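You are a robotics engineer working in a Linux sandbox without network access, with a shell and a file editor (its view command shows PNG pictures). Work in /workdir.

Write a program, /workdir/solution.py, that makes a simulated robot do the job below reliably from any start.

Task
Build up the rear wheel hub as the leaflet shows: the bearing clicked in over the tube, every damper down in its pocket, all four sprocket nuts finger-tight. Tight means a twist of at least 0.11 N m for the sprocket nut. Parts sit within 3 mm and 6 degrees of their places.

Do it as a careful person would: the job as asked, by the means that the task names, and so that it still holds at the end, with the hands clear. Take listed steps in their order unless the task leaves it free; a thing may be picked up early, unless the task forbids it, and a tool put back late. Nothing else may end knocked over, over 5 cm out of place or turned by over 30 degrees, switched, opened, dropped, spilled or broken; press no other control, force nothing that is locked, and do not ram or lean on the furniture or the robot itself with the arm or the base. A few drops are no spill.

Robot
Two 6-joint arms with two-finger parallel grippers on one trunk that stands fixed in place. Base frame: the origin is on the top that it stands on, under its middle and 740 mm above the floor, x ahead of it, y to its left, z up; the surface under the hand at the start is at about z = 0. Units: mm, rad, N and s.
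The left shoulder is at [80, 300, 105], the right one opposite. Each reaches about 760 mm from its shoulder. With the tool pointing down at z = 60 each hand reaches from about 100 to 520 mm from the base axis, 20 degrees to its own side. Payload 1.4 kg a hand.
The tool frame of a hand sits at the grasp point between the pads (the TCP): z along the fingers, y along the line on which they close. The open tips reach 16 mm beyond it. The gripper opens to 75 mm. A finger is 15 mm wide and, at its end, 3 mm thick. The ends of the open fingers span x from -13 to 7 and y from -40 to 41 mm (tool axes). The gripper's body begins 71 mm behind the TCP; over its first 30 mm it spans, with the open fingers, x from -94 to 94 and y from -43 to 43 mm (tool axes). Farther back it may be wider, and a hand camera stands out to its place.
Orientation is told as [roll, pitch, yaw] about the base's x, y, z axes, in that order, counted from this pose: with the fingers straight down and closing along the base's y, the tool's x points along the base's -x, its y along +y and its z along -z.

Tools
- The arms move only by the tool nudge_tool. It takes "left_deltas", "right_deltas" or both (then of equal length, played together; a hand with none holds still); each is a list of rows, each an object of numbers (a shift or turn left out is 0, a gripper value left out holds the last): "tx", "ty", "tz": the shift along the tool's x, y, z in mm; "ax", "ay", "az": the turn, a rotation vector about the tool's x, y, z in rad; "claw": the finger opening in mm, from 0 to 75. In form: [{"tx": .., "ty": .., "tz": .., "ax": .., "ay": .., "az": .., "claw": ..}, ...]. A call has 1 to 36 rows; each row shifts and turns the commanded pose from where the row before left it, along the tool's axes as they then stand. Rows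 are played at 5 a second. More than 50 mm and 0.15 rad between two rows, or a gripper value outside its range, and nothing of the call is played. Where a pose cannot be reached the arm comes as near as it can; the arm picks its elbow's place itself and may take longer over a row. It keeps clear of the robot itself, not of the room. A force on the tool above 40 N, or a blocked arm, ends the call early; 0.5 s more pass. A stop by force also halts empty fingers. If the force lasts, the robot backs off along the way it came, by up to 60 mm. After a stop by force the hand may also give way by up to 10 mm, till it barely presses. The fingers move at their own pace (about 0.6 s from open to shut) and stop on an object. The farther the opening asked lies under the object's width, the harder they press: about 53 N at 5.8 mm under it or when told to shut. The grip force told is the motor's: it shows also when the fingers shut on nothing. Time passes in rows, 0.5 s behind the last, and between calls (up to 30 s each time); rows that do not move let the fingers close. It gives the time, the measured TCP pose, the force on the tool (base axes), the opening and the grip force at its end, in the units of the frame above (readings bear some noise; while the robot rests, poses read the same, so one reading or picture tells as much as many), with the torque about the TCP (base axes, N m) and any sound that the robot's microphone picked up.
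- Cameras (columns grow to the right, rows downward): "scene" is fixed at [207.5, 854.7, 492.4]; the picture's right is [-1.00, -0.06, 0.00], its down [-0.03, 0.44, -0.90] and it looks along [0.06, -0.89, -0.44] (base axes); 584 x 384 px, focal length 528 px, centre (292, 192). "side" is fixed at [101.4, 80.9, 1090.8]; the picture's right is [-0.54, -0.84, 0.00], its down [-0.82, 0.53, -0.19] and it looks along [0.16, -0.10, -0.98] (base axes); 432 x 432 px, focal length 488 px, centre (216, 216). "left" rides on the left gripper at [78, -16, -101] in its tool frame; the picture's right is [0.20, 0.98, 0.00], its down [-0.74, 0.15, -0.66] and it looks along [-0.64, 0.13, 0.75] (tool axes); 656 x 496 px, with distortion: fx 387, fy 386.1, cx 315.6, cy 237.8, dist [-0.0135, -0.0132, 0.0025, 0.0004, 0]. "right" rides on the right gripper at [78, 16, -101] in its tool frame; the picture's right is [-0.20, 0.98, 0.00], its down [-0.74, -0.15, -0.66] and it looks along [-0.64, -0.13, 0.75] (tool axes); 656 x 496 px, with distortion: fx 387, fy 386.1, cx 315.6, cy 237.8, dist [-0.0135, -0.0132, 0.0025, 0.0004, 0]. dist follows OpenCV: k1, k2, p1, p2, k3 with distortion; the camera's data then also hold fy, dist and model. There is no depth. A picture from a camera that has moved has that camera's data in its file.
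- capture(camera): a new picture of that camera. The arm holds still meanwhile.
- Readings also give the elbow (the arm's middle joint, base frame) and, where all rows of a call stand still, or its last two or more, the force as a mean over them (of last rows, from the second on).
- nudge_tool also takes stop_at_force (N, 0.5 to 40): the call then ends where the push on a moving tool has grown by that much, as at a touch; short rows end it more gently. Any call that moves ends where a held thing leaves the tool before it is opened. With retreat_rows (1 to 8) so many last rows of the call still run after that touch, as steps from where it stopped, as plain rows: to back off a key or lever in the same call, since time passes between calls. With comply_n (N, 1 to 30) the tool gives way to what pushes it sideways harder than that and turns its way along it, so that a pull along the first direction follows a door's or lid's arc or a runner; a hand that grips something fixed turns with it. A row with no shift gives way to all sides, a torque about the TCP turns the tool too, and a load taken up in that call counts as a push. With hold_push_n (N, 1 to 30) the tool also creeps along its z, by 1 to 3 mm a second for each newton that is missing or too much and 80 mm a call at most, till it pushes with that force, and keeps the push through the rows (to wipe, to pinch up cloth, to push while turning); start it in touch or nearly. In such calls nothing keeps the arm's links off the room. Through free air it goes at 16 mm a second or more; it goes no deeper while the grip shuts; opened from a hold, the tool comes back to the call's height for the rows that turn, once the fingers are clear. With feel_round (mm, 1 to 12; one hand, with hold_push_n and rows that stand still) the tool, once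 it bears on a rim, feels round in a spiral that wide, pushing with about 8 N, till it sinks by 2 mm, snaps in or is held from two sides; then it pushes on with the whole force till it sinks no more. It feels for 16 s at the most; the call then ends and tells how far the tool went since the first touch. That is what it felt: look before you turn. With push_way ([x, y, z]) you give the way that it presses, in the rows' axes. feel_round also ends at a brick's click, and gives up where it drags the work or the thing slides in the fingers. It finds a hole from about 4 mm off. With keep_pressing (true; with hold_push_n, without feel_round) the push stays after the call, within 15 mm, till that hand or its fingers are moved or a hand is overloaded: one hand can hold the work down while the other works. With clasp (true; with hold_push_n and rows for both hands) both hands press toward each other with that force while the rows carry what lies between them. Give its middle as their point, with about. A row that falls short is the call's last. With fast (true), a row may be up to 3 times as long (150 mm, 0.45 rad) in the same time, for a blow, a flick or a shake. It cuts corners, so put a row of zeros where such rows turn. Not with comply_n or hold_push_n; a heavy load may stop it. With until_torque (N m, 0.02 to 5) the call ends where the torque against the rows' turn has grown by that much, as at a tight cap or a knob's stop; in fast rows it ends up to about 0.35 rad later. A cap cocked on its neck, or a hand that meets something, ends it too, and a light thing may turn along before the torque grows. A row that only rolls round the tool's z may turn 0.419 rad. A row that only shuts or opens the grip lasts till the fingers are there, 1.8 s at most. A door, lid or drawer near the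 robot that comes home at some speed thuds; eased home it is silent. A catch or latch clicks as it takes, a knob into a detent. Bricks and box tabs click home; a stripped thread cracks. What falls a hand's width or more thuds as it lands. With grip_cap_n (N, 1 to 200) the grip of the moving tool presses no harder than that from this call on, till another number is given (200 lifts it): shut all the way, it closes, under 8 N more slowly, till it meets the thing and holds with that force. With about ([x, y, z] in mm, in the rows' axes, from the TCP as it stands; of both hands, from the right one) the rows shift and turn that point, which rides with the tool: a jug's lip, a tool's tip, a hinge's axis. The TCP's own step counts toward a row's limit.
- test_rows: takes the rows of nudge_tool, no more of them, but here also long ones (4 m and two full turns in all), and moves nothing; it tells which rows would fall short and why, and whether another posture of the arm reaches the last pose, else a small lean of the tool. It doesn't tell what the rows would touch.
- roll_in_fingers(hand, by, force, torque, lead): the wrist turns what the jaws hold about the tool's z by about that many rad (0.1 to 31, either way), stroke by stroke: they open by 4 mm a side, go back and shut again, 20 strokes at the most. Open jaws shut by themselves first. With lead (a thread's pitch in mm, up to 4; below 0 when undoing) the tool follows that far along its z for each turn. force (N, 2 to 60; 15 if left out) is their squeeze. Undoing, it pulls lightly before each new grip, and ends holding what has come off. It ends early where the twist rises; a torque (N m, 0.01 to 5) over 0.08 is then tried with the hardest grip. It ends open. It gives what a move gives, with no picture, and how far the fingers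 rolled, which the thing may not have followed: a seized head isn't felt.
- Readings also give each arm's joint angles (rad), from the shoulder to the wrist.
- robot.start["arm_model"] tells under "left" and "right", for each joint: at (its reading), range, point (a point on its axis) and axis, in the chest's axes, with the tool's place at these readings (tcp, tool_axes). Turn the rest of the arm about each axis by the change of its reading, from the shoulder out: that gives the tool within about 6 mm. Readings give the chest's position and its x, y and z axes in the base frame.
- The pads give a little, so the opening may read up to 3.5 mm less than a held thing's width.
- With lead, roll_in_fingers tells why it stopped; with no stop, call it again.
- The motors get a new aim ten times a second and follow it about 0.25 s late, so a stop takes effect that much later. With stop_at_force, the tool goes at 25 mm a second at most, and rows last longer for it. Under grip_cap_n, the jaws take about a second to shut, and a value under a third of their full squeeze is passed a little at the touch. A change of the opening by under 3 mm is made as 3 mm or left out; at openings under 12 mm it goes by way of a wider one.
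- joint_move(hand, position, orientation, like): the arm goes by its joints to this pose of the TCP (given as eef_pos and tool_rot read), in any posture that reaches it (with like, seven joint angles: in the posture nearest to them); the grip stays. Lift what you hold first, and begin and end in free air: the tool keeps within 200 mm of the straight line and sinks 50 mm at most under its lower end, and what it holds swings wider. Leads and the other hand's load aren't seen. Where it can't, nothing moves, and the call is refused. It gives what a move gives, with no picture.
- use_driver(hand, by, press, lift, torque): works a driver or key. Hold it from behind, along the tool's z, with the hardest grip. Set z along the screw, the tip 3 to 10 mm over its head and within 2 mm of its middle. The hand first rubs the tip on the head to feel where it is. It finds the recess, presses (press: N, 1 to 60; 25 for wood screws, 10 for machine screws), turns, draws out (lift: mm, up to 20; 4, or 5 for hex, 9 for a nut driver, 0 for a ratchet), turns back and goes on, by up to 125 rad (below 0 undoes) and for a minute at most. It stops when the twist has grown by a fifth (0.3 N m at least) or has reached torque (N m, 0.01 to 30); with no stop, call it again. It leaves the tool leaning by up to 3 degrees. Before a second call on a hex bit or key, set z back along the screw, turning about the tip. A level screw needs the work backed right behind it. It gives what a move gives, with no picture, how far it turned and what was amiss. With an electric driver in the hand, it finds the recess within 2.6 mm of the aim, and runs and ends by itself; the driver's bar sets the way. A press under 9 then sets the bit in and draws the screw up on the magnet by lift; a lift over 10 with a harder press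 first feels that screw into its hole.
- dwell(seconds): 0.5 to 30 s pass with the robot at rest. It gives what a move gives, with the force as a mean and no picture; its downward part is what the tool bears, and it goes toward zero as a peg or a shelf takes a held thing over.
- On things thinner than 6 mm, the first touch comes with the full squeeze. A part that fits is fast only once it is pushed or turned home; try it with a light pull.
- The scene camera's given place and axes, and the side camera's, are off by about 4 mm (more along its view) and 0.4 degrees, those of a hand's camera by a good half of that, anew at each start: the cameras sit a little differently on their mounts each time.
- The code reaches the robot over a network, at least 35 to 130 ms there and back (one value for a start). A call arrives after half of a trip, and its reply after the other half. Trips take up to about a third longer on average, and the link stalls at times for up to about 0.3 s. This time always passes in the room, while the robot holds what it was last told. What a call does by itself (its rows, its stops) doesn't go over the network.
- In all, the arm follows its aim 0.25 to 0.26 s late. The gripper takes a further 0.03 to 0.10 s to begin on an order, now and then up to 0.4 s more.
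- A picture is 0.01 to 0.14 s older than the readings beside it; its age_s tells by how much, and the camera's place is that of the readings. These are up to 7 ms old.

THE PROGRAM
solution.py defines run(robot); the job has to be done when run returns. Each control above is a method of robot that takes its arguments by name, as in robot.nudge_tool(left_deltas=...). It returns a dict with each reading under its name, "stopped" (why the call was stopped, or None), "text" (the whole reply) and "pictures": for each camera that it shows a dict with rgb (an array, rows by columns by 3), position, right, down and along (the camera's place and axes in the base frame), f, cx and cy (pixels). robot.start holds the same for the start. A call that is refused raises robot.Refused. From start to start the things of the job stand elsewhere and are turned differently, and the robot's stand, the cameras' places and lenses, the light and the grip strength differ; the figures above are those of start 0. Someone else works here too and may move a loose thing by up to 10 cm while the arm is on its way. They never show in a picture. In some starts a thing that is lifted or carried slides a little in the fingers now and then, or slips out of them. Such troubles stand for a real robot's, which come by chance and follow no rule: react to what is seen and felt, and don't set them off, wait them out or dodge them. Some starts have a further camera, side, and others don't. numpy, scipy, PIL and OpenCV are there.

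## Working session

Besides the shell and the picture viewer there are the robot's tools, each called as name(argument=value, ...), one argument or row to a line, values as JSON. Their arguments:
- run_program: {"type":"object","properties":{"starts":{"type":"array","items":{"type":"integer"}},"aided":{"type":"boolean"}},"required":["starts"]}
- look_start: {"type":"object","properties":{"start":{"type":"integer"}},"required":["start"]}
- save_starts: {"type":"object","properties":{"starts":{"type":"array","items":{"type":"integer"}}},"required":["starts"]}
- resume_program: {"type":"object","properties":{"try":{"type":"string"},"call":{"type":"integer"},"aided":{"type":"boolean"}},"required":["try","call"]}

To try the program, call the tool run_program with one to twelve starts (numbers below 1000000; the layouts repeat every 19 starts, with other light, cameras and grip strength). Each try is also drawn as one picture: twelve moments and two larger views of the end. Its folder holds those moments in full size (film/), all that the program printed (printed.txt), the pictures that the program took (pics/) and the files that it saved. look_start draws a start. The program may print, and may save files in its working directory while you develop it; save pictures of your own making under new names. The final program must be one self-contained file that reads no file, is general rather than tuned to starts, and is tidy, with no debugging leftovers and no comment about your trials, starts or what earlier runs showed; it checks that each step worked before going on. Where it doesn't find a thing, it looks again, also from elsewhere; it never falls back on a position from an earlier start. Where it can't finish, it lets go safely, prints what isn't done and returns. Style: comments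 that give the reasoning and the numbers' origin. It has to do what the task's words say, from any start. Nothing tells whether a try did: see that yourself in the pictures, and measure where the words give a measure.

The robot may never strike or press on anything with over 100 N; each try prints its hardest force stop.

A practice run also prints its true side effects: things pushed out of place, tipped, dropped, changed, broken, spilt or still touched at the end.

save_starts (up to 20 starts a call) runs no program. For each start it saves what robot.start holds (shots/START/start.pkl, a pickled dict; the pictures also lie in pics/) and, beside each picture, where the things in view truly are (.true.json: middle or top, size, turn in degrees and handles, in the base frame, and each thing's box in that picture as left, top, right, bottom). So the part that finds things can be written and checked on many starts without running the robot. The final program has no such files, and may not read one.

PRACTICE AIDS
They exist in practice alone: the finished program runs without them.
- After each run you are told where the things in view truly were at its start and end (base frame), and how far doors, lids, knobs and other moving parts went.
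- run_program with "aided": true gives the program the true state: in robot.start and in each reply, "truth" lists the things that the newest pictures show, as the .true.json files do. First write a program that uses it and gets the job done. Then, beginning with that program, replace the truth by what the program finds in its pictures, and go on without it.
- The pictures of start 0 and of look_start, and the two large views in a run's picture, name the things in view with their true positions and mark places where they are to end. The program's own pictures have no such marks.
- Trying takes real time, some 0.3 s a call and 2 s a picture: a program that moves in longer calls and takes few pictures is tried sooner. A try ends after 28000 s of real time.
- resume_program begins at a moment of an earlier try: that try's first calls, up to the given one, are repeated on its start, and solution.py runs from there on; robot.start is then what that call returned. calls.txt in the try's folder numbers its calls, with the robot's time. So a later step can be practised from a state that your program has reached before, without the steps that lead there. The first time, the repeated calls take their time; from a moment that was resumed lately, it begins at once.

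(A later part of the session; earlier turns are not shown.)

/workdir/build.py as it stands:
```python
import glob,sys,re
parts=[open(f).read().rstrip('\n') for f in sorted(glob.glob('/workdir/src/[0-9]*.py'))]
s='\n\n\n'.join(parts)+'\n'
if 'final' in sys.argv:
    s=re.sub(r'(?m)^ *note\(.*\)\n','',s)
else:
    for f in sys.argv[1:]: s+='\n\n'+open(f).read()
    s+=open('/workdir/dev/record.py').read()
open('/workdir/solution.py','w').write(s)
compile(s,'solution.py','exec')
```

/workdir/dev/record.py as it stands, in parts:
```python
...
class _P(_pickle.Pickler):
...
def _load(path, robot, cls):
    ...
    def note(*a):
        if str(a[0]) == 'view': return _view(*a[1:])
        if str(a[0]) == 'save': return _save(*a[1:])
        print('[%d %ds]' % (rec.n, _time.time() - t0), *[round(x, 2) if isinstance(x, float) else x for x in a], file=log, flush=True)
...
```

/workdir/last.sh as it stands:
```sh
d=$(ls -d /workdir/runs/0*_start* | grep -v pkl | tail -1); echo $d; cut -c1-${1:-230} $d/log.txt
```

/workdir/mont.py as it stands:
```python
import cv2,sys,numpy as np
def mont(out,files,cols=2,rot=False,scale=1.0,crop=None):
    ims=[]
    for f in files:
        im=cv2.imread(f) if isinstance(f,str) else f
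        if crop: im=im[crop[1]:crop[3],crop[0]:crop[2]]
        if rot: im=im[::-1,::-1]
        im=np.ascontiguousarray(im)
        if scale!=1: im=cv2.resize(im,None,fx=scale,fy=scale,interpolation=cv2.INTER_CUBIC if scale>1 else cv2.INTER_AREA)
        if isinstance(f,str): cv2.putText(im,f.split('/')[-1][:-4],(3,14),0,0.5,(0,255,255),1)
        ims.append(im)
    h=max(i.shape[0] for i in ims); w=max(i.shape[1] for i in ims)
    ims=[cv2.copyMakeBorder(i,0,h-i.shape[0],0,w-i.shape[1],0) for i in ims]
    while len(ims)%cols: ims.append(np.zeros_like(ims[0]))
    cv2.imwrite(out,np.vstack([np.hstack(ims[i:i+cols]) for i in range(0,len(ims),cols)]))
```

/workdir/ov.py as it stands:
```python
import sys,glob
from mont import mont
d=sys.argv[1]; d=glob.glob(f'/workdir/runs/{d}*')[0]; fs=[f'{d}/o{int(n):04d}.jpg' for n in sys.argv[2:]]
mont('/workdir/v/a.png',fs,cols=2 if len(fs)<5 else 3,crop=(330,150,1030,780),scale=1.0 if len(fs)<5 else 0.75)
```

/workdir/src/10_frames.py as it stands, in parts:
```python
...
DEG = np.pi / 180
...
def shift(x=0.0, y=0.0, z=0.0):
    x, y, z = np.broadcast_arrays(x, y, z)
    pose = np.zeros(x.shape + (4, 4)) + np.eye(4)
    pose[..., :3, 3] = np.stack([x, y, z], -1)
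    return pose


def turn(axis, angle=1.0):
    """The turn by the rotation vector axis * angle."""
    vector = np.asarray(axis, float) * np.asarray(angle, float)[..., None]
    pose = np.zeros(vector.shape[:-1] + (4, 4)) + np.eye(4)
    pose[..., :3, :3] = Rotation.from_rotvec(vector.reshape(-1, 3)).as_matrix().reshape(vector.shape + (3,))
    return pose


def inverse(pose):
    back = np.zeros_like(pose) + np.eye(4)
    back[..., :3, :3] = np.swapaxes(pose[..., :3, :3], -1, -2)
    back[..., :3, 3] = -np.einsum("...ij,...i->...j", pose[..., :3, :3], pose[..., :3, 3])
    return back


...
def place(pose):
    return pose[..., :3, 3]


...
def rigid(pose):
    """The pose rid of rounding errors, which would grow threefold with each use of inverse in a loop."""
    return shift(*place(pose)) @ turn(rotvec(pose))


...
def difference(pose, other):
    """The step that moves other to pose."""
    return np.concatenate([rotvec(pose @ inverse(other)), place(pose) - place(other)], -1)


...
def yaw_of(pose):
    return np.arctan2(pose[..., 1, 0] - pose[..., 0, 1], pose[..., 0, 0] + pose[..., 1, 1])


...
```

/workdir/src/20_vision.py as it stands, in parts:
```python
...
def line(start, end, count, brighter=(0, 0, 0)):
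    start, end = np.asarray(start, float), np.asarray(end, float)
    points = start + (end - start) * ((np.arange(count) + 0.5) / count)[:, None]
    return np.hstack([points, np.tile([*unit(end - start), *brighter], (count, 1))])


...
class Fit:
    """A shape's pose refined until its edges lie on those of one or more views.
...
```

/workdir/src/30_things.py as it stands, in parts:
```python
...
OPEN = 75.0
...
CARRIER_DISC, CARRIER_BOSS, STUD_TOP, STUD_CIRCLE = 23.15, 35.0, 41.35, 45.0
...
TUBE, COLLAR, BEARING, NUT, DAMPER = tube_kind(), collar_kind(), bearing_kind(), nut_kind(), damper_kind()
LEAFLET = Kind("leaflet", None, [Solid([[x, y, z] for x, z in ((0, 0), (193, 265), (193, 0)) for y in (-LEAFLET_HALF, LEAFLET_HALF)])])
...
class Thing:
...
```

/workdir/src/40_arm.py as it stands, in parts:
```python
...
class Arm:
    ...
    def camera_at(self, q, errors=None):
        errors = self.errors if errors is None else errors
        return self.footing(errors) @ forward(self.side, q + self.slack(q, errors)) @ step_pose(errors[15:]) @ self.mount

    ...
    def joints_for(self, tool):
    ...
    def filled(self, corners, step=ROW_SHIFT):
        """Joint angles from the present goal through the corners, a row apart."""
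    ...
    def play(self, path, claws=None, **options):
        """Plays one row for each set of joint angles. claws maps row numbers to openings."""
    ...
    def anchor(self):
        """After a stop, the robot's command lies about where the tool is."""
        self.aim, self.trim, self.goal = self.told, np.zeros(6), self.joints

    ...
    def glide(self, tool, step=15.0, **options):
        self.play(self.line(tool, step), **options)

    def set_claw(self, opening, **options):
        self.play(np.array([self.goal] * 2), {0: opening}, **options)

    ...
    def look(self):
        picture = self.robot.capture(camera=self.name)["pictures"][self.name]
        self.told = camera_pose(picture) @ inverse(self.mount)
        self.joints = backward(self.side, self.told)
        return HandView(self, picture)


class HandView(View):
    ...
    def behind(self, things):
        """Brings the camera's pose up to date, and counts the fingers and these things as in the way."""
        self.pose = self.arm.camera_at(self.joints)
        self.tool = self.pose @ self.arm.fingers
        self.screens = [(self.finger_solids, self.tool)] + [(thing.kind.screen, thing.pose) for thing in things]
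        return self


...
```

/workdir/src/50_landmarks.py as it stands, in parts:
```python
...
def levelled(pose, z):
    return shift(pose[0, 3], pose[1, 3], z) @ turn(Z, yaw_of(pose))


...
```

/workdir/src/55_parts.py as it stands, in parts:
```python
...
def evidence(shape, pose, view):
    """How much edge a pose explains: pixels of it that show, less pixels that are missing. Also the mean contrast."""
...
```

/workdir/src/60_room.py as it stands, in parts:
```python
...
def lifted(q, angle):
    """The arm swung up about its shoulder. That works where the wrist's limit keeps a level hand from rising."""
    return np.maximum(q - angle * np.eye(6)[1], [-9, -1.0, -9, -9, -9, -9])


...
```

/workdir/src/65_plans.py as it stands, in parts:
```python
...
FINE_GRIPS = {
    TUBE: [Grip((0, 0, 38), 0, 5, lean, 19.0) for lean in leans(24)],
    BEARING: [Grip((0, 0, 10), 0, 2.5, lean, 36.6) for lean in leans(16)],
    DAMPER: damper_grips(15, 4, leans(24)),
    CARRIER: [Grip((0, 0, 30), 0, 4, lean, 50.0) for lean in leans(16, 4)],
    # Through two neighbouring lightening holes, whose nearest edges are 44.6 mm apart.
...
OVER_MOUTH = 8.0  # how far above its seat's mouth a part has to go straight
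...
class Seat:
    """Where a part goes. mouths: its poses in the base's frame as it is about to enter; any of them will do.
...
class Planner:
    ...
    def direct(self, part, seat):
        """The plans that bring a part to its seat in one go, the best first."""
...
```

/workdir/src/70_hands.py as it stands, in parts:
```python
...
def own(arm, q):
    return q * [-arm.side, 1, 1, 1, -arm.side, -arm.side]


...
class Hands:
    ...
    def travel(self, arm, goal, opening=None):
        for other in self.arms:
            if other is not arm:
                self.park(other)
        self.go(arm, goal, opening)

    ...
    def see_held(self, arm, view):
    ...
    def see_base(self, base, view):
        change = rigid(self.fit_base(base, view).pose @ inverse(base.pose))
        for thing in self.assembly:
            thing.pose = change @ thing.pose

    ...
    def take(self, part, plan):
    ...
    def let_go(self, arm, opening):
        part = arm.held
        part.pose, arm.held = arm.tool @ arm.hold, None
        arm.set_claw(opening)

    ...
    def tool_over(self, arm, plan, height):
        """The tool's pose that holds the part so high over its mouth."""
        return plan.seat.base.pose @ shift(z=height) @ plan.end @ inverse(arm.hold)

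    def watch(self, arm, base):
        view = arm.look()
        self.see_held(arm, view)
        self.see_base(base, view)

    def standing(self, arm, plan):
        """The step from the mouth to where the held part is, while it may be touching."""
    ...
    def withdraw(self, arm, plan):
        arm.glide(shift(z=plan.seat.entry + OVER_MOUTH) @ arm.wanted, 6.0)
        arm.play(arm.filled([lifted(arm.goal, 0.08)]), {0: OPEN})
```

```bash
cd /workdir && ./last.sh 400 | grep -v "^right\|^chest\|elbow\|checkp"; ls runs/030* | tr '\n' ' '
```

```text
/workdir/runs/030_start2
[378 3s]   base wheel 0.7 135 [ 0.04  0.12 -0.47 -0.38 -1.12  1.59]
[378 3s] NUT 0.67 [ 0.17  0.04 -2.93  0.03 -0.08 -4.91] tool [-0.2  -0.28 13.94] lag [-0.91  0.3   0.27 -1.83 -1.61  1.42] hub [316.44  65.51  69.59] 89.05 -1.52 13.7
[378 3s]      410.0 [3.3, -2.7, 1.4] [-0.11, -0.13, 0.08] 59.4
[378 3s] 0.09 1.95 -1.97
[379 24s] 0.09 1.95 -1.97
[381 45s]   base wheel 0.69 134 [-0.01  0.12  0.8   0.14  0.85  1.71]
[381 45s] NUT 0.76 [-0.09  0.04  1.65  0.03 -0.01 -6.96] tool [-0.56  0.29 16.22] lag [-0.19  0.05  0.   -1.54  0.05  2.69] hub [316.58  66.36  69.71] 89.85 -1.96 12.6
[381 45s]      421.9 [1.4, -1.3, 2.7] [0.0, 0.03, 0.02] 12.3
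[381 46s] 0.09 1.97 -1.95
[382 67s] 0.09 1.97 -1.95
[384 87s]   base wheel 0.7 136 [0.03 0.09 0.09 0.4  0.51 1.4 ]
[384 87s] NUT 0.8 [ 0.05  0.07  3.04  0.06 -0.1  -8.58] tool [-1.3   0.73 14.55] lag [-0.58  0.25 -0.14 -1.75 -0.18  2.68] hub [316.98  66.87  69.4 ] 89.94 -1.96 12.6
[384 87s]      434.1 [-4.6, 1.7, -0.1] [0.0, -0.08, 0.04] 12.2
[384 87s] 0.09 1.97 -1.95
[385 108s] 0.09 1.97 -1.95
[387 128s]   base wheel 0.71 138 [-0.03  0.08 -0.02 -0.1  -0.04  1.42]
[387 128s] NUT 0.82 [  0.02   0.06   2.95   0.06  -0.11 -10.  ] tool [-1.85  1.04 13.07] lag [-0.71  0.33 -0.09 -2.79 -0.77  3.09] hub [316.88  66.84  69.42] 89.92 -1.95 12.6
[387 128s]      446.4 [0.2, -2.9, 3.9] [0.01, 0.06, 0.03] 12.2
[387 128s] 0.09 1.97 -1.95
[389 152s]   base wheel 0.68 132 [-0.01  0.08  0.3  -0.3  -0.    1.17]
[389 153s] NUT 0.8 [ -0.09   0.01   3.25   0.06  -0.06 -10.92] tool [-2.06  1.38 12.88] lag [-1.16  0.36 -0.07 -3.55 -0.88  3.28] hub [316.58  66.83  69.17] 90.22 -1.95 12.6
[389 153s]      452.7 [0.1, -3.7, 5.3] [0.05, 0.06, 0.0] 11.5
[389 153s] 0.08 1.98 -1.95
[391 184s]   base wheel 0.66 128 [-0.02  0.13 -0.15 -0.15  0.25  1.39]
[391 185s] NUT 0.82 [ -0.01  -0.02   3.09   0.02  -0.1  -11.85] tool [-1.85  1.13 11.23] lag [-0.91  0.15 -0.14 -2.76 -0.39  3.04] hub [316.43  67.08  69.39] 90.06 -1.95 12.6
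[391 185s]      459.2 [0.2, -3.4, 4.2] [0.0, -0.03, -0.02] 12.1
[391 185s] end
calls.pkl calls.txt film film.png log.txt o0378.jpg o0381.jpg o0384.jpg o0387.jpg o0389.jpg o0391.jpg pics printed.txt solution.py strokes1.ck strokes3.ck strokes5.ck strokes6.ck strokes7.ck 
```

```bash
cd /workdir && cat > dev/e5.py <<'EOF'
def run(robot):
    H = _load('/workdir/runs/030_start2/strokes7.ck', robot, Hands)
    plan = H.plan; arm = plan.arm; seat = plan.seat
    grip = FINE_GRIPS[NUT][2]
    def where():
        v = arm.look(); v.behind([])
        H.see_base(seat.base, v); mouth = seat.base.pose @ plan.end
        v.behind([])
        fits = [Fit(NUT.shape, mouth @ shift(z=-z) @ turn(Z, yaw * DEG), [v], [0.01, 0.01, 0.2, 0.2, 0.2, 1.5], (3, 2, 2)) for z in range(10, 13, 2) for yaw in (0, 15, 30, 45)]
        f = max(fits, key=lambda f: evidence(NUT.shape, f.pose, v)[0])
        note('view', v, Thing(NUT, f.pose))
        note('NUT', f.share, difference(f.pose, mouth) * [57, 57, 57, 1, 1, 1], 'tool', place(inverse(mouth) @ arm.tool), 'lag', difference(arm.tool, arm.wanted) * [57, 57, 57, 1, 1, 1], 'hub', place(seat.base.pose), yaw_of(seat.base.pose) / DEG, arm.joints[5], arm.opening)
        return -difference(f.pose, mouth)[5]
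    depth = 11.85
    def tools(angles, depths):
        mouth = levelled(seat.base.pose @ plan.end, (seat.base.pose @ plan.end)[2, 3])
        return arm.joints_for(mouth @ shift(z=-np.asarray(depths)) @ turn(Z, -np.asarray(angles)) @ grip.tool)
    def tell(): note('    ', arm.reply['time_s'], 'roll', arm.joints[5], 'lag', difference(arm.tool, arm.wanted) * [57, 57, 57, 1, 1, 1], arm.reply['left_contact_force'], arm.reply['left_ft_torque'], arm.reply['left_gripper_force'], arm.opening)
    a = np.linspace(-33, 207, 11) * DEG
    back = tools(a[::-1], depth + 0 * a)
    arm.play(np.vstack([arm.goal, back[1:], back[-1:], back[-1:]]), {0: 21, 12: 0}, fast=True); tell()
    note('save', H, 'last_gripped')
    a = np.linspace(-33, 207, 36) * DEG
    try: arm.play(tools(a[1:], depth + 0 * a[1:]), until_torque=0.15)
    except Blocked as e: note(e)
    tell(); where()
    arm.take(robot.dwell(seconds=1.0)); tell()
    for k in range(4):
        axis = place(seat.base.pose @ plan.end)
        arm.play(arm.joints_for(shift(*axis) @ turn(Z, [-0.03, -0.06]) @ shift(*-axis) @ arm.wanted)); tell()
        if abs(arm.reply['left_ft_torque'][2]) > 0.45: break
    where()
EOF
python3 build.py dev/e5.py
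```

```text
(no output)
```

resume_program(
  try="030_start2",
  call=391,
)

```text
start 2: the program ran to its end; ended at 479 s after 9 calls; force stops 0; side effects: rh nut is still touched; picture: runs/031_start2/film.png
truly, at the start (base frame, mm): long distance tube middle [158.0, 65.0, 22.0], turned -9.0 degrees; black rubber damper middle [431.0, -15.0, 22.0], turned 162.0 degrees; black rubber damper middle [448.0, -117.0, 22.0], turned -152.0 degrees; black rubber damper middle [445.0, -228.0, 22.0], turned 149.0 degrees; black rubber damper middle [307.0, -295.0, 22.0], turned -122.0 degrees; sprocket carrier middle [280.0, 220.0, 33.0], turned -90.0 degrees; gold sprocket middle [392.0, 332.0, 29.0], turned -90.0 degrees; short black axle collar middle [223.0, -241.0, 24.0], turned -22.0 degrees; orange wheel bearing middle [127.0, -122.0, 6.0], turned -49.0 degrees; sprocket nut middle [323.0, -109.0, 19.0], turned 165.0 degrees; sprocket nut middle [422.0, 146.0, 19.0], turned 130.0 degrees; sprocket nut middle [119.0, -3.0, 7.0], turned -15.0 degrees; sprocket nut middle [299.0, -231.0, 19.0], turned 25.0 degrees; rear wheel hub middle [315.0, 60.0, 49.0], turned -90.0 degrees; hub parts board middle [350.0, 60.0, 13.0], turned -90.0 degrees; hub leaflet middle [628.0, 82.0, 133.0], turned -90.0 degrees
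truly, at the end (base frame, mm): sprocket carrier middle [314.0, 61.0, 89.0], turned 178.0 degrees; gold sprocket middle [314.0, 62.0, 94.0], turned 178.0 degrees; short black axle collar middle [223.0, -241.0, 24.0], turned -22.0 degrees; sprocket nut middle [323.0, -109.0, 19.0], turned 165.0 degrees; sprocket nut middle [422.0, 146.0, 19.0], turned 130.0 degrees; sprocket nut middle [283.0, 94.0, 103.0], turned -37.0 degrees; sprocket nut middle [299.0, -231.0, 19.0], turned 25.0 degrees; rear wheel hub middle [315.0, 60.0, 49.0], turned -90.0 degrees; hub parts board middle [350.0, 60.0, 13.0], turned -90.0 degrees; hub leaflet middle [628.0, 82.0, 133.0], turned -90.0 degrees
```

```bash
cd /workdir && ./last.sh 400 | grep -v "^right\|^chest\|elbow\|checkp"; ls runs/031* | tr '\n' ' '
```

```text
/workdir/runs/031_start2
[392 12s]      463.1 roll 1.97 lag [ 0.05 -0.02  0.02 -1.4   2.33  2.3 ] [1.3, -0.9, 2.0] [0.02, 0.05, 0.0] 60.0 11.8
[393 75s]     > nudge_tool stopped in row 30 (left hand): the torque grew by the amount asked; the commanded pose is now the measured one
[393 75s] stopped in row 30 (left hand): the torque grew by the amount asked; the commanded pose is now the measured one
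[393 75s]      472.9 roll -1.17 lag [0. 0. 0. 0. 0. 0.] [-2.4, 1.5, 0.1] [0.12, -0.07, -0.04] 60.1 11.8
[394 77s]   base wheel 0.76 126 [-0.01  0.05  0.27 -0.85 -0.57  1.17]
[394 77s] NUT 0.78 [ -0.04   0.17  47.21  -0.07   0.   -12.05] tool [-2.99 -0.71 10.55] lag [-0.02 -0.25 -0.05 -0.35  0.39 -0.32] hub [315.58  66.52  69.17] 90.34 -1.17 11.8
[395 87s]      474.7 roll -1.17 lag [0. 0. 0. 0. 0. 0.] [-2.1, 0.1, 0.1] [-0.13, 0.06, -0.01] 60.0 11.8
[396 92s]      475.7 roll -1.2 lag [-0.07 -0.1   1.27 -0.42 -0.23  0.06] [2.5, -3.0, 3.2] [-0.13, 0.02, 0.12] 59.7 11.8
[397 97s]      476.7 roll -1.25 lag [-0.08 -0.01  1.55 -0.26 -0.38  0.  ] [-1.5, 0.7, -0.5] [-0.06, -0.02, 0.2] 59.8 11.8
[398 103s]      477.6 roll -1.31 lag [-0.38 -0.12  1.81 -0.03 -0.52  0.15] [4.4, -5.9, 2.8] [0.29, 0.19, 0.34] 60.0 11.8
[399 109s]      478.6 roll -1.36 lag [-0.09  0.03  2.3   0.12 -0.61  0.2 ] [0.6, 0.2, -0.4] [-0.03, -0.02, 0.33] 60.5 11.8
[400 110s]   base wheel 0.76 138 [ 0.02  0.09 -2.08 -1.08 -1.77  1.72]
[400 110s] NUT 0.79 [  0.1    0.07  39.68   0.03  -0.03 -12.11] tool [-3.   -0.33 10.44] lag [-0.2  -0.16  2.38  0.1  -0.32  0.16] hub [314.51  64.74  69.72] 88.24 -1.36 11.8
[400 110s] end
calls.pkl calls.txt film film.png last_gripped.ck log.txt o0394.jpg o0400.jpg pics printed.txt solution.py 
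```

```bash
cd /workdir
cat > dev/e5.py <<'EOF'
def rnd(z): return shift(z=z) @ turn(Z, np.arange(24) * 15 * DEG)
def run(robot):
    H = _load('/workdir/runs/031_start2/last_gripped.ck', robot, Hands)
    plan = H.plan; arm = plan.arm; seat = plan.seat
    arm.take(robot.dwell(seconds=0.5)); arm.anchor()
    arm.set_claw(22); arm.glide(shift(z=15) @ arm.wanted, 6.0)
    arm.play(arm.filled([lifted(arm.goal, 0.08)]), {0: OPEN})
    part = [t for t in H.room.things if t.kind is COLLAR][0]
    seat = Seat(H.wheel, rnd(CARRIER_BOSS + 0.2), 13, 13, 18)
    plans = H.planner.direct(part, seat); plan = plans[0]; arm = plan.arm
    note('PLAN', part.kind.name, arm.name, plan.grip.lean / DEG, plan.cost)
    H.take(part, plan); H.see_held(arm, arm.look()); H.plan = plan; note('save', H, 'collar_taken')
    H.travel(arm, lifted(arm.joints_for(H.tool_over(arm, plan, OVER_MOUTH)), 0.05))
    H.watch(arm, seat.base)
    arm.play(np.vstack([arm.line(H.tool_over(arm, plan, OVER_MOUTH))[-1:], arm.joints_for(H.tool_over(arm, plan, 3.0))]))
    H.watch(arm, seat.base)
    aim = shift(*difference(arm.wanted, arm.tool)[3:5]) @ H.tool_over(arm, plan, 0)
    for attempt in range(5):
        heights = np.r_[[4.0] if attempt else [], 2.5, 2.5, np.linspace(0.5, -6, 4)]
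        arm.play(arm.joints_for(shift(z=heights) @ aim))
        step = H.standing(arm, plan)
        ray = place(part.pose) - place(arm.camera_at(arm.joints))
        off = step[3:] - ray * step[5] / ray[2]
        note('   by ray', off, 'tool z', place(arm.tool)[2])
        note('save', H, 'collar_on%d' % attempt)
        if step[5] < -3.5: break
        arm.glide(shift(z=2.5) @ aim, 5.0)
        aim = shift(*-0.8 * off[:2]) @ aim
    else: return
    for k in range(4):
        arm.glide(shift(z=-3) @ arm.wanted, 2.0); H.standing(arm, plan)
    note('save', H, 'collar_deep')
    H.let_go(arm, 30); H.withdraw(arm, plan); v = arm.look(); H.see_base(H.wheel, v)
EOF
python3 build.py dev/e5.py
```

```text
(no output)
```

resume_program(
  try="031_start2",
  call=400,
)

```text
start 2: the program ran to its end; ended at 515 s after 34 calls; force stops 0; side effects: none; picture: runs/032_start2/film.png
truly, at the start (base frame, mm): long distance tube middle [158.0, 65.0, 22.0], turned -9.0 degrees; black rubber damper middle [431.0, -15.0, 22.0], turned 162.0 degrees; black rubber damper middle [448.0, -117.0, 22.0], turned -152.0 degrees; black rubber damper middle [445.0, -228.0, 22.0], turned 149.0 degrees; black rubber damper middle [307.0, -295.0, 22.0], turned -122.0 degrees; sprocket carrier middle [280.0, 220.0, 33.0], turned -90.0 degrees; gold sprocket middle [392.0, 332.0, 29.0], turned -90.0 degrees; short black axle collar middle [223.0, -241.0, 24.0], turned -22.0 degrees; orange wheel bearing middle [127.0, -122.0, 6.0], turned -49.0 degrees; sprocket nut middle [323.0, -109.0, 19.0], turned 165.0 degrees; sprocket nut middle [422.0, 146.0, 19.0], turned 130.0 degrees; sprocket nut middle [119.0, -3.0, 7.0], turned -15.0 degrees; sprocket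 nut middle [299.0, -231.0, 19.0], turned 25.0 degrees; rear wheel hub middle [315.0, 60.0, 49.0], turned -90.0 degrees; hub parts board middle [350.0, 60.0, 13.0], turned -90.0 degrees; hub leaflet middle [628.0, 82.0, 133.0], turned -90.0 degrees
truly, at the end (base frame, mm): sprocket carrier middle [315.0, 61.0, 89.0], turned 178.0 degrees; gold sprocket middle [315.0, 62.0, 94.0], turned 178.0 degrees; short black axle collar middle [314.0, 61.0, 103.0], turned 61.0 degrees; sprocket nut middle [323.0, -109.0, 19.0], turned 165.0 degrees; sprocket nut middle [422.0, 146.0, 19.0], turned 130.0 degrees; sprocket nut middle [284.0, 94.0, 103.0], turned -37.0 degrees; sprocket nut middle [299.0, -231.0, 19.0], turned 25.0 degrees; rear wheel hub middle [315.0, 60.0, 49.0], turned -90.0 degrees; hub parts board middle [350.0, 60.0, 13.0], turned -90.0 degrees; hub leaflet middle [628.0, 82.0, 133.0], turned -90.0 degrees; orange shop t-shirt middle [408.0, 633.0, 44.0], its own corners (two of the hem, then the upper outer ends) [[400.0, 727.0, 3.0], [426.0, 623.0, 2.0], [279.0, 714.0, 12.0], [467.0, 702.0, 1.0]], the middle of its top edge [376.0, 523.0, 5.0], 12% lying open
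```

```bash
cd /workdir && ./last.sh 400 | grep -v "^right\|^chest\|elbow\|checkp"; ls runs/032* | tr '\n' ' '
```

```text
/workdir/runs/032_start2
[396 14s] PLAN collar right -16.0 4.27
[401 23s]   see collar 134 0.9 True [-0.    0.   -0.    2.37  0.06  0.61] z 11.93
[405 31s]   took collar 20.4 59.9 [-0.   -0.   -0.   -0.94  0.06  0.53] [ 0.   -0.   -0.   -0.19 -0.1  -0.5 ]
[406 35s]   lifted 20.4 [ 0.    0.    0.   -0.15  0.49 -0.  ]
[407 36s]   held collar 0.87 62 [114.     0.89] [-0.12  0.16  0.03 -0.42 -0.23 -0.94]
[410 45s]   held collar 0.84 60 [119.61   0.92] [-0.24 -0.15  0.07  0.05  0.14 -0.2 ]
[410 45s]   base wheel 0.78 137 [-0.01 -0.05 -1.62 -1.49 -2.15  0.71]
[412 48s]   held collar 0.71 52 [93.72  0.8 ] [ 0.09 -0.1  -0.02  0.05  0.   -0.11]
[412 48s]   base wheel 0.73 129 [-0.01 -0.06 -0.13 -0.53  0.82  0.87]
[414 53s]   held collar 0.59 44 [83.35  0.76] [-0.15 -1.64  0.05 -1.2  -0.03  0.78]
[414 53s]   base wheel 0.7 119 [-0.16 -0.12  0.04 -0.55  0.49  0.97]
[414 53s]    stands [ 1.51 -0.47  0.13  1.37  1.11 -4.81] lag [-0.56 -1.6   1.74] [3.0, 1.7, 1.1]
[414 53s]    by ray [-1.72 -2.54  0.  ] tool z 130.89
[416 58s]   held collar 0.58 43 [57.56  0.65] [ 0.2   0.24 -0.05 -0.05 -0.12  0.25]
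[416 58s]   base wheel 0.69 115 [-0.16 -0.08  0.04 -0.63  0.21  0.72]
[416 58s]    stands [ 1.27 -0.6   0.12  1.28  1.3  -8.12] lag [-0.9  -1.76  1.4 ] [2.5, 2.7, 1.6]
[418 62s]   held collar 0.63 47 [79.2   0.74] [-0.1  -0.04  0.03 -0.17  0.02  0.21]
[418 62s]   base wheel 0.7 112 [-0.15 -0.07 -0.02 -0.43 -0.03  0.85]
[418 63s]    stands [  1.39  -0.59   0.15   1.43   1.53 -11.27] lag [-0.68 -2.    1.53] [2.1, 1.6, 1.0]
[420 69s]   held collar 0.5 37 [55.26  0.64] [-0.18  0.49  0.04  0.24  0.09 -0.07]
[420 69s]   base wheel 0.71 115 [-0.25 -0.06  0.01 -0.44 -0.22  0.56]
[420 69s]    stands [  1.18  -0.21   0.13   1.25   1.36 -13.55] lag [-0.66 -2.14  1.96] [2.8, 2.0, 2.3]
[422 76s]   held collar 0.52 38 [56.06  0.64] [-0.    0.12 -0.    0.09 -0.01 -0.07]
[422 76s]   base wheel 0.71 114 [-0.35 -0.08 -0.09 -0.25 -0.19  0.01]
[422 76s]    stands [  1.39  -0.27   0.2    1.23   1.28 -13.46] lag [-0.54 -2.14  4.42] [2.8, 3.4, 7.2]
[426 88s]   base wheel 0.78 130 [-0.02 -0.06  0.2  -0.39 -0.28  0.95]
[426 88s] end
calls.pkl calls.txt collar_deep.ck collar_on0.ck collar_taken.ck film film.png log.txt o0407.jpg o0410.jpg o0412.jpg o0414.jpg o0416.jpg o0418.jpg o0420.jpg o0422.jpg o0426.jpg pics printed.txt solution.py 
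```

```bash
cd /workdir && python3 ov.py 032 412 414 422 426; ls pics runs/032_start2/film | head -60 | tr '\n' ' '
```

```text
pics:  runs/032_start2/film: 00_459s.png 01_459s.png 02_484s.png 03_484s.png 04_484s.png 05_484s.png 06_509s.png 07_509s.png 08_509s.png 09_509s.png 10_515s.png 11_515s.png 
```

View /workdir/v/a.png

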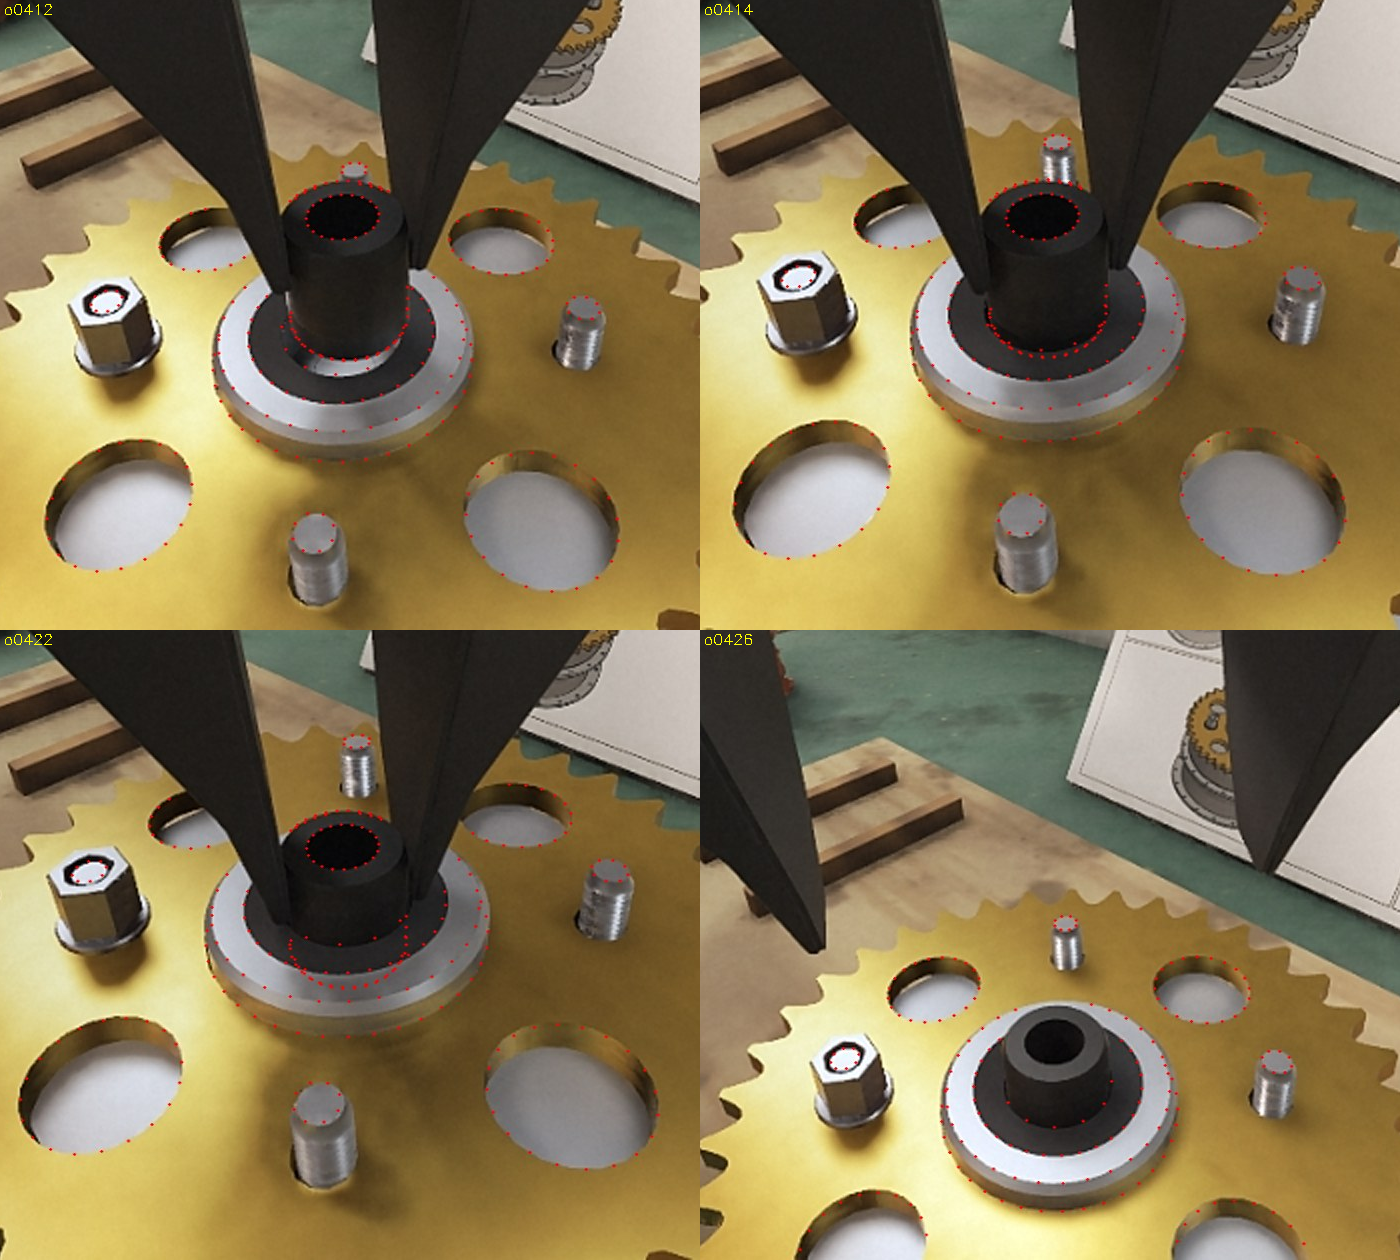

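```bash
cd /workdir && cat > dev/e5.py <<'EOF'
def run(robot):
    H = _load('/workdir/runs/032_start2/collar_deep.ck', robot, Hands)
    plan = H.plan; arm = plan.arm; seat = plan.seat
    for k in range(4):
        arm.glide(shift(z=-3) @ arm.wanted, 2.0); H.standing(arm, plan)
    arm.glide(shift(z=14) @ arm.wanted, 3.0)
    H.let_go(arm, 30); H.withdraw(arm, plan)
    L = [t for t in H.room.things if t.kind is LEAFLET][0]; note(L.pose)
    arm.play(arm.filled([own(arm, np.array([0.55, 0.1, 1.45, 0.75, 0.0, 0.0]))]))
    cv2.imwrite('leaflet.png', arm.look().rgb[::-1, ::-1, ::-1])
EOF
python3 build.py dev/e5.py
```

```text
(no output)
```

resume_program(
  try="032_start2",
  call=422,
)

```text
start 2: the program ran to its end; ended at 517 s after 14 calls; force stops 0; side effects: none; picture: runs/033_start2/film.png
truly, at the start (base frame, mm): long distance tube middle [158.0, 65.0, 22.0], turned -9.0 degrees; black rubber damper middle [431.0, -15.0, 22.0], turned 162.0 degrees; black rubber damper middle [448.0, -117.0, 22.0], turned -152.0 degrees; black rubber damper middle [445.0, -228.0, 22.0], turned 149.0 degrees; black rubber damper middle [307.0, -295.0, 22.0], turned -122.0 degrees; sprocket carrier middle [280.0, 220.0, 33.0], turned -90.0 degrees; gold sprocket middle [392.0, 332.0, 29.0], turned -90.0 degrees; short black axle collar middle [223.0, -241.0, 24.0], turned -22.0 degrees; orange wheel bearing middle [127.0, -122.0, 6.0], turned -49.0 degrees; sprocket nut middle [323.0, -109.0, 19.0], turned 165.0 degrees; sprocket nut middle [422.0, 146.0, 19.0], turned 130.0 degrees; sprocket nut middle [119.0, -3.0, 7.0], turned -15.0 degrees; sprocket nut middle [299.0, -231.0, 19.0], turned 25.0 degrees; rear wheel hub middle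 [315.0, 60.0, 49.0], turned -90.0 degrees; hub parts board middle [350.0, 60.0, 13.0], turned -90.0 degrees; hub leaflet middle [628.0, 82.0, 133.0], turned -90.0 degrees
truly, at the end (base frame, mm): sprocket carrier middle [315.0, 61.0, 89.0], turned 178.0 degrees; gold sprocket middle [315.0, 62.0, 94.0], turned 178.0 degrees; short black axle collar middle [313.0, 60.0, 110.0], turned 63.0 degrees; sprocket nut middle [323.0, -109.0, 19.0], turned 165.0 degrees; sprocket nut middle [422.0, 146.0, 19.0], turned 130.0 degrees; sprocket nut middle [284.0, 94.0, 103.0], turned -37.0 degrees; sprocket nut middle [299.0, -231.0, 19.0], turned 25.0 degrees; rear wheel hub middle [315.0, 60.0, 49.0], turned -90.0 degrees; hub parts board middle [350.0, 60.0, 13.0], turned -90.0 degrees; hub leaflet middle [628.0, 82.0, 133.0], turned -90.0 degrees; orange shop t-shirt middle [408.0, 633.0, 44.0], its own corners (two of the hem, then the upper outer ends) [[400.0, 727.0, 3.0], [426.0, 623.0, 2.0], [279.0, 714.0, 12.0], [467.0, 702.0, 1.0]], the middle of its top edge [376.0, 523.0, 5.0], 12% lying open
```

```bash
cd /workdir && ./last.sh 400 | grep "stands\|>"; python3 -c "
import cv2
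im=cv2.imread('runs/033_start2/leaflet.png'); cv2.imwrite('v/a.png',cv2.resize(im,None,fx=2,fy=2,interpolation=cv2.INTER_CUBIC))"
```

```text
[424 4s]    stands [ 0.61 -0.08  0.11  1.01  0.93 -7.99] lag [-0.73 -1.64 13.5 ] [1.2, 3.8, 1.0]
[426 9s]    stands [  1.24  -0.25   0.19   1.15   1.39 -11.29] lag [-0.69 -1.77 13.16] [0.3, 0.0, -0.2]
[428 14s]    stands [  0.37  -0.45   0.04   0.99   0.71 -12.96] lag [-0.81 -1.89 13.95] [0.9, 2.2, 2.4]
[430 20s]    stands [  0.31  -0.16  -0.21   0.25   0.12 -11.9 ] lag [-0.69 -2.05 16.75] [2.1, 2.6, 5.3]
```

View /workdir/v/a.png

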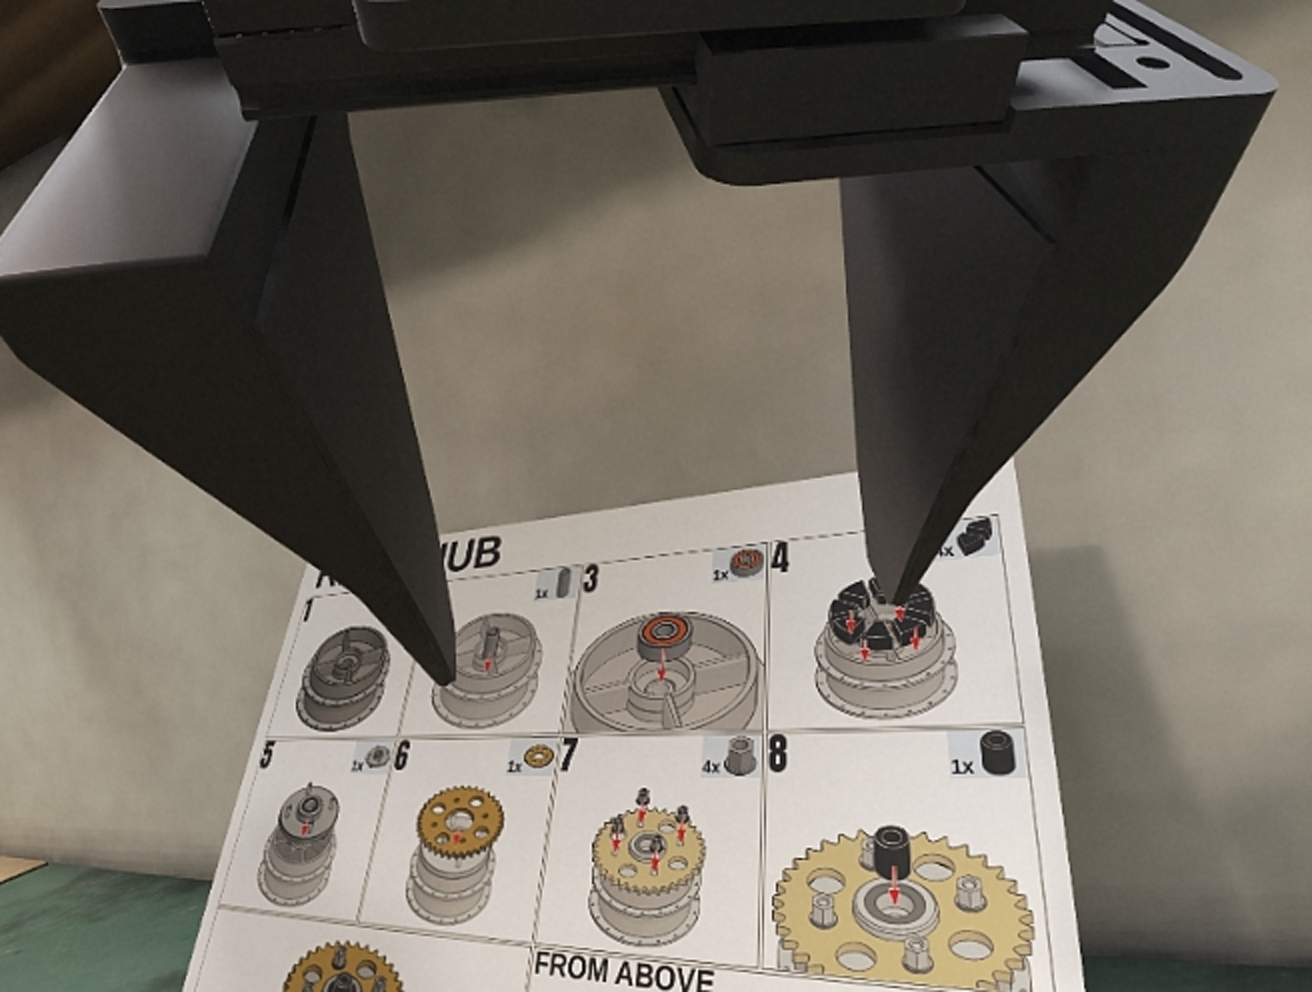

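```bash
cd /workdir && cat > dev/e5.py <<'EOF'
def run(robot):
    H = _load('/workdir/runs/032_start2/collar_deep.ck', robot, Hands)
    plan = H.plan; arm = plan.arm; seat = plan.seat
    for k in range(4):
        arm.glide(shift(z=-3.5) @ arm.wanted, 2.0); H.standing(arm, plan)
    arm.glide(shift(z=16) @ arm.wanted, 3.0)
    H.let_go(arm, 30); H.withdraw(arm, plan)
    arm.play(arm.filled([own(arm, np.array([0.55, 0.3, 1.35, 0.95, 0.0, 0.0]))]))
    cv2.imwrite('leaflet.png', arm.look().rgb[::-1, ::-1, ::-1])
EOF
python3 build.py dev/e5.py
```

```text
(no output)
```

resume_program(
  try="032_start2",
  call=430,
)

```text
start 2: the program ran to its end; ended at 522 s after 14 calls; force stops 0; side effects: none; picture: runs/034_start2/film.png
truly, at the start (base frame, mm): long distance tube middle [158.0, 65.0, 22.0], turned -9.0 degrees; black rubber damper middle [431.0, -15.0, 22.0], turned 162.0 degrees; black rubber damper middle [448.0, -117.0, 22.0], turned -152.0 degrees; black rubber damper middle [445.0, -228.0, 22.0], turned 149.0 degrees; black rubber damper middle [307.0, -295.0, 22.0], turned -122.0 degrees; sprocket carrier middle [280.0, 220.0, 33.0], turned -90.0 degrees; gold sprocket middle [392.0, 332.0, 29.0], turned -90.0 degrees; short black axle collar middle [223.0, -241.0, 24.0], turned -22.0 degrees; orange wheel bearing middle [127.0, -122.0, 6.0], turned -49.0 degrees; sprocket nut middle [323.0, -109.0, 19.0], turned 165.0 degrees; sprocket nut middle [422.0, 146.0, 19.0], turned 130.0 degrees; sprocket nut middle [119.0, -3.0, 7.0], turned -15.0 degrees; sprocket nut middle [299.0, -231.0, 19.0], turned 25.0 degrees; rear wheel hub middle [315.0, 60.0, 49.0], turned -90.0 degrees; hub parts board middle [350.0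, 60.0, 13.0], turned -90.0 degrees; hub leaflet middle [628.0, 82.0, 133.0], turned -90.0 degrees
truly, at the end (base frame, mm): sprocket carrier middle [315.0, 61.0, 89.0], turned 178.0 degrees; gold sprocket middle [315.0, 62.0, 94.0], turned 178.0 degrees; short black axle collar middle [315.0, 61.0, 103.0], turned 61.0 degrees; sprocket nut middle [422.0, 146.0, 19.0], turned 130.0 degrees; sprocket nut middle [284.0, 94.0, 103.0], turned -37.0 degrees; rear wheel hub middle [315.0, 61.0, 49.0], turned -90.0 degrees; hub parts board middle [350.0, 60.0, 13.0], turned -90.0 degrees; hub leaflet middle [628.0, 82.0, 133.0], turned -90.0 degrees; orange shop t-shirt middle [408.0, 633.0, 44.0], its own corners (two of the hem, then the upper outer ends) [[400.0, 727.0, 3.0], [426.0, 623.0, 2.0], [279.0, 714.0, 12.0], [467.0, 702.0, 1.0]], the middle of its top edge [376.0, 523.0, 5.0], 12% lying open
```

```bash
cd /workdir && ./last.sh 400 | grep "stands\|>"; python3 -c "
import cv2
im=cv2.imread('runs/034_start2/leaflet.png'); cv2.imwrite('v/a.png',cv2.resize(im[200:],None,fx=2,fy=2,interpolation=cv2.INTER_CUBIC))"
```

```text
[424 8s]    stands [  1.4   -0.25   0.2    1.11   1.17 -13.37] lag [-1.17 -1.67  7.58] [2.2, 2.3, 10.4]
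[426 15s]    stands [  0.92  -0.83   0.14   1.03   0.69 -13.1 ] lag [-1.07 -1.92 10.13] [1.1, 0.8, 14.6]
[428 22s]    stands [  1.07  -0.65   0.14   0.76   0.5  -12.88] lag [-0.91 -2.18 13.1 ] [0.3, -0.3, 18.7]
[430 30s]    stands [  0.18  -0.18   0.15   1.02   0.81 -13.21] lag [-1.13 -1.86 15.37] [-0.5, -1.5, 21.6]
```

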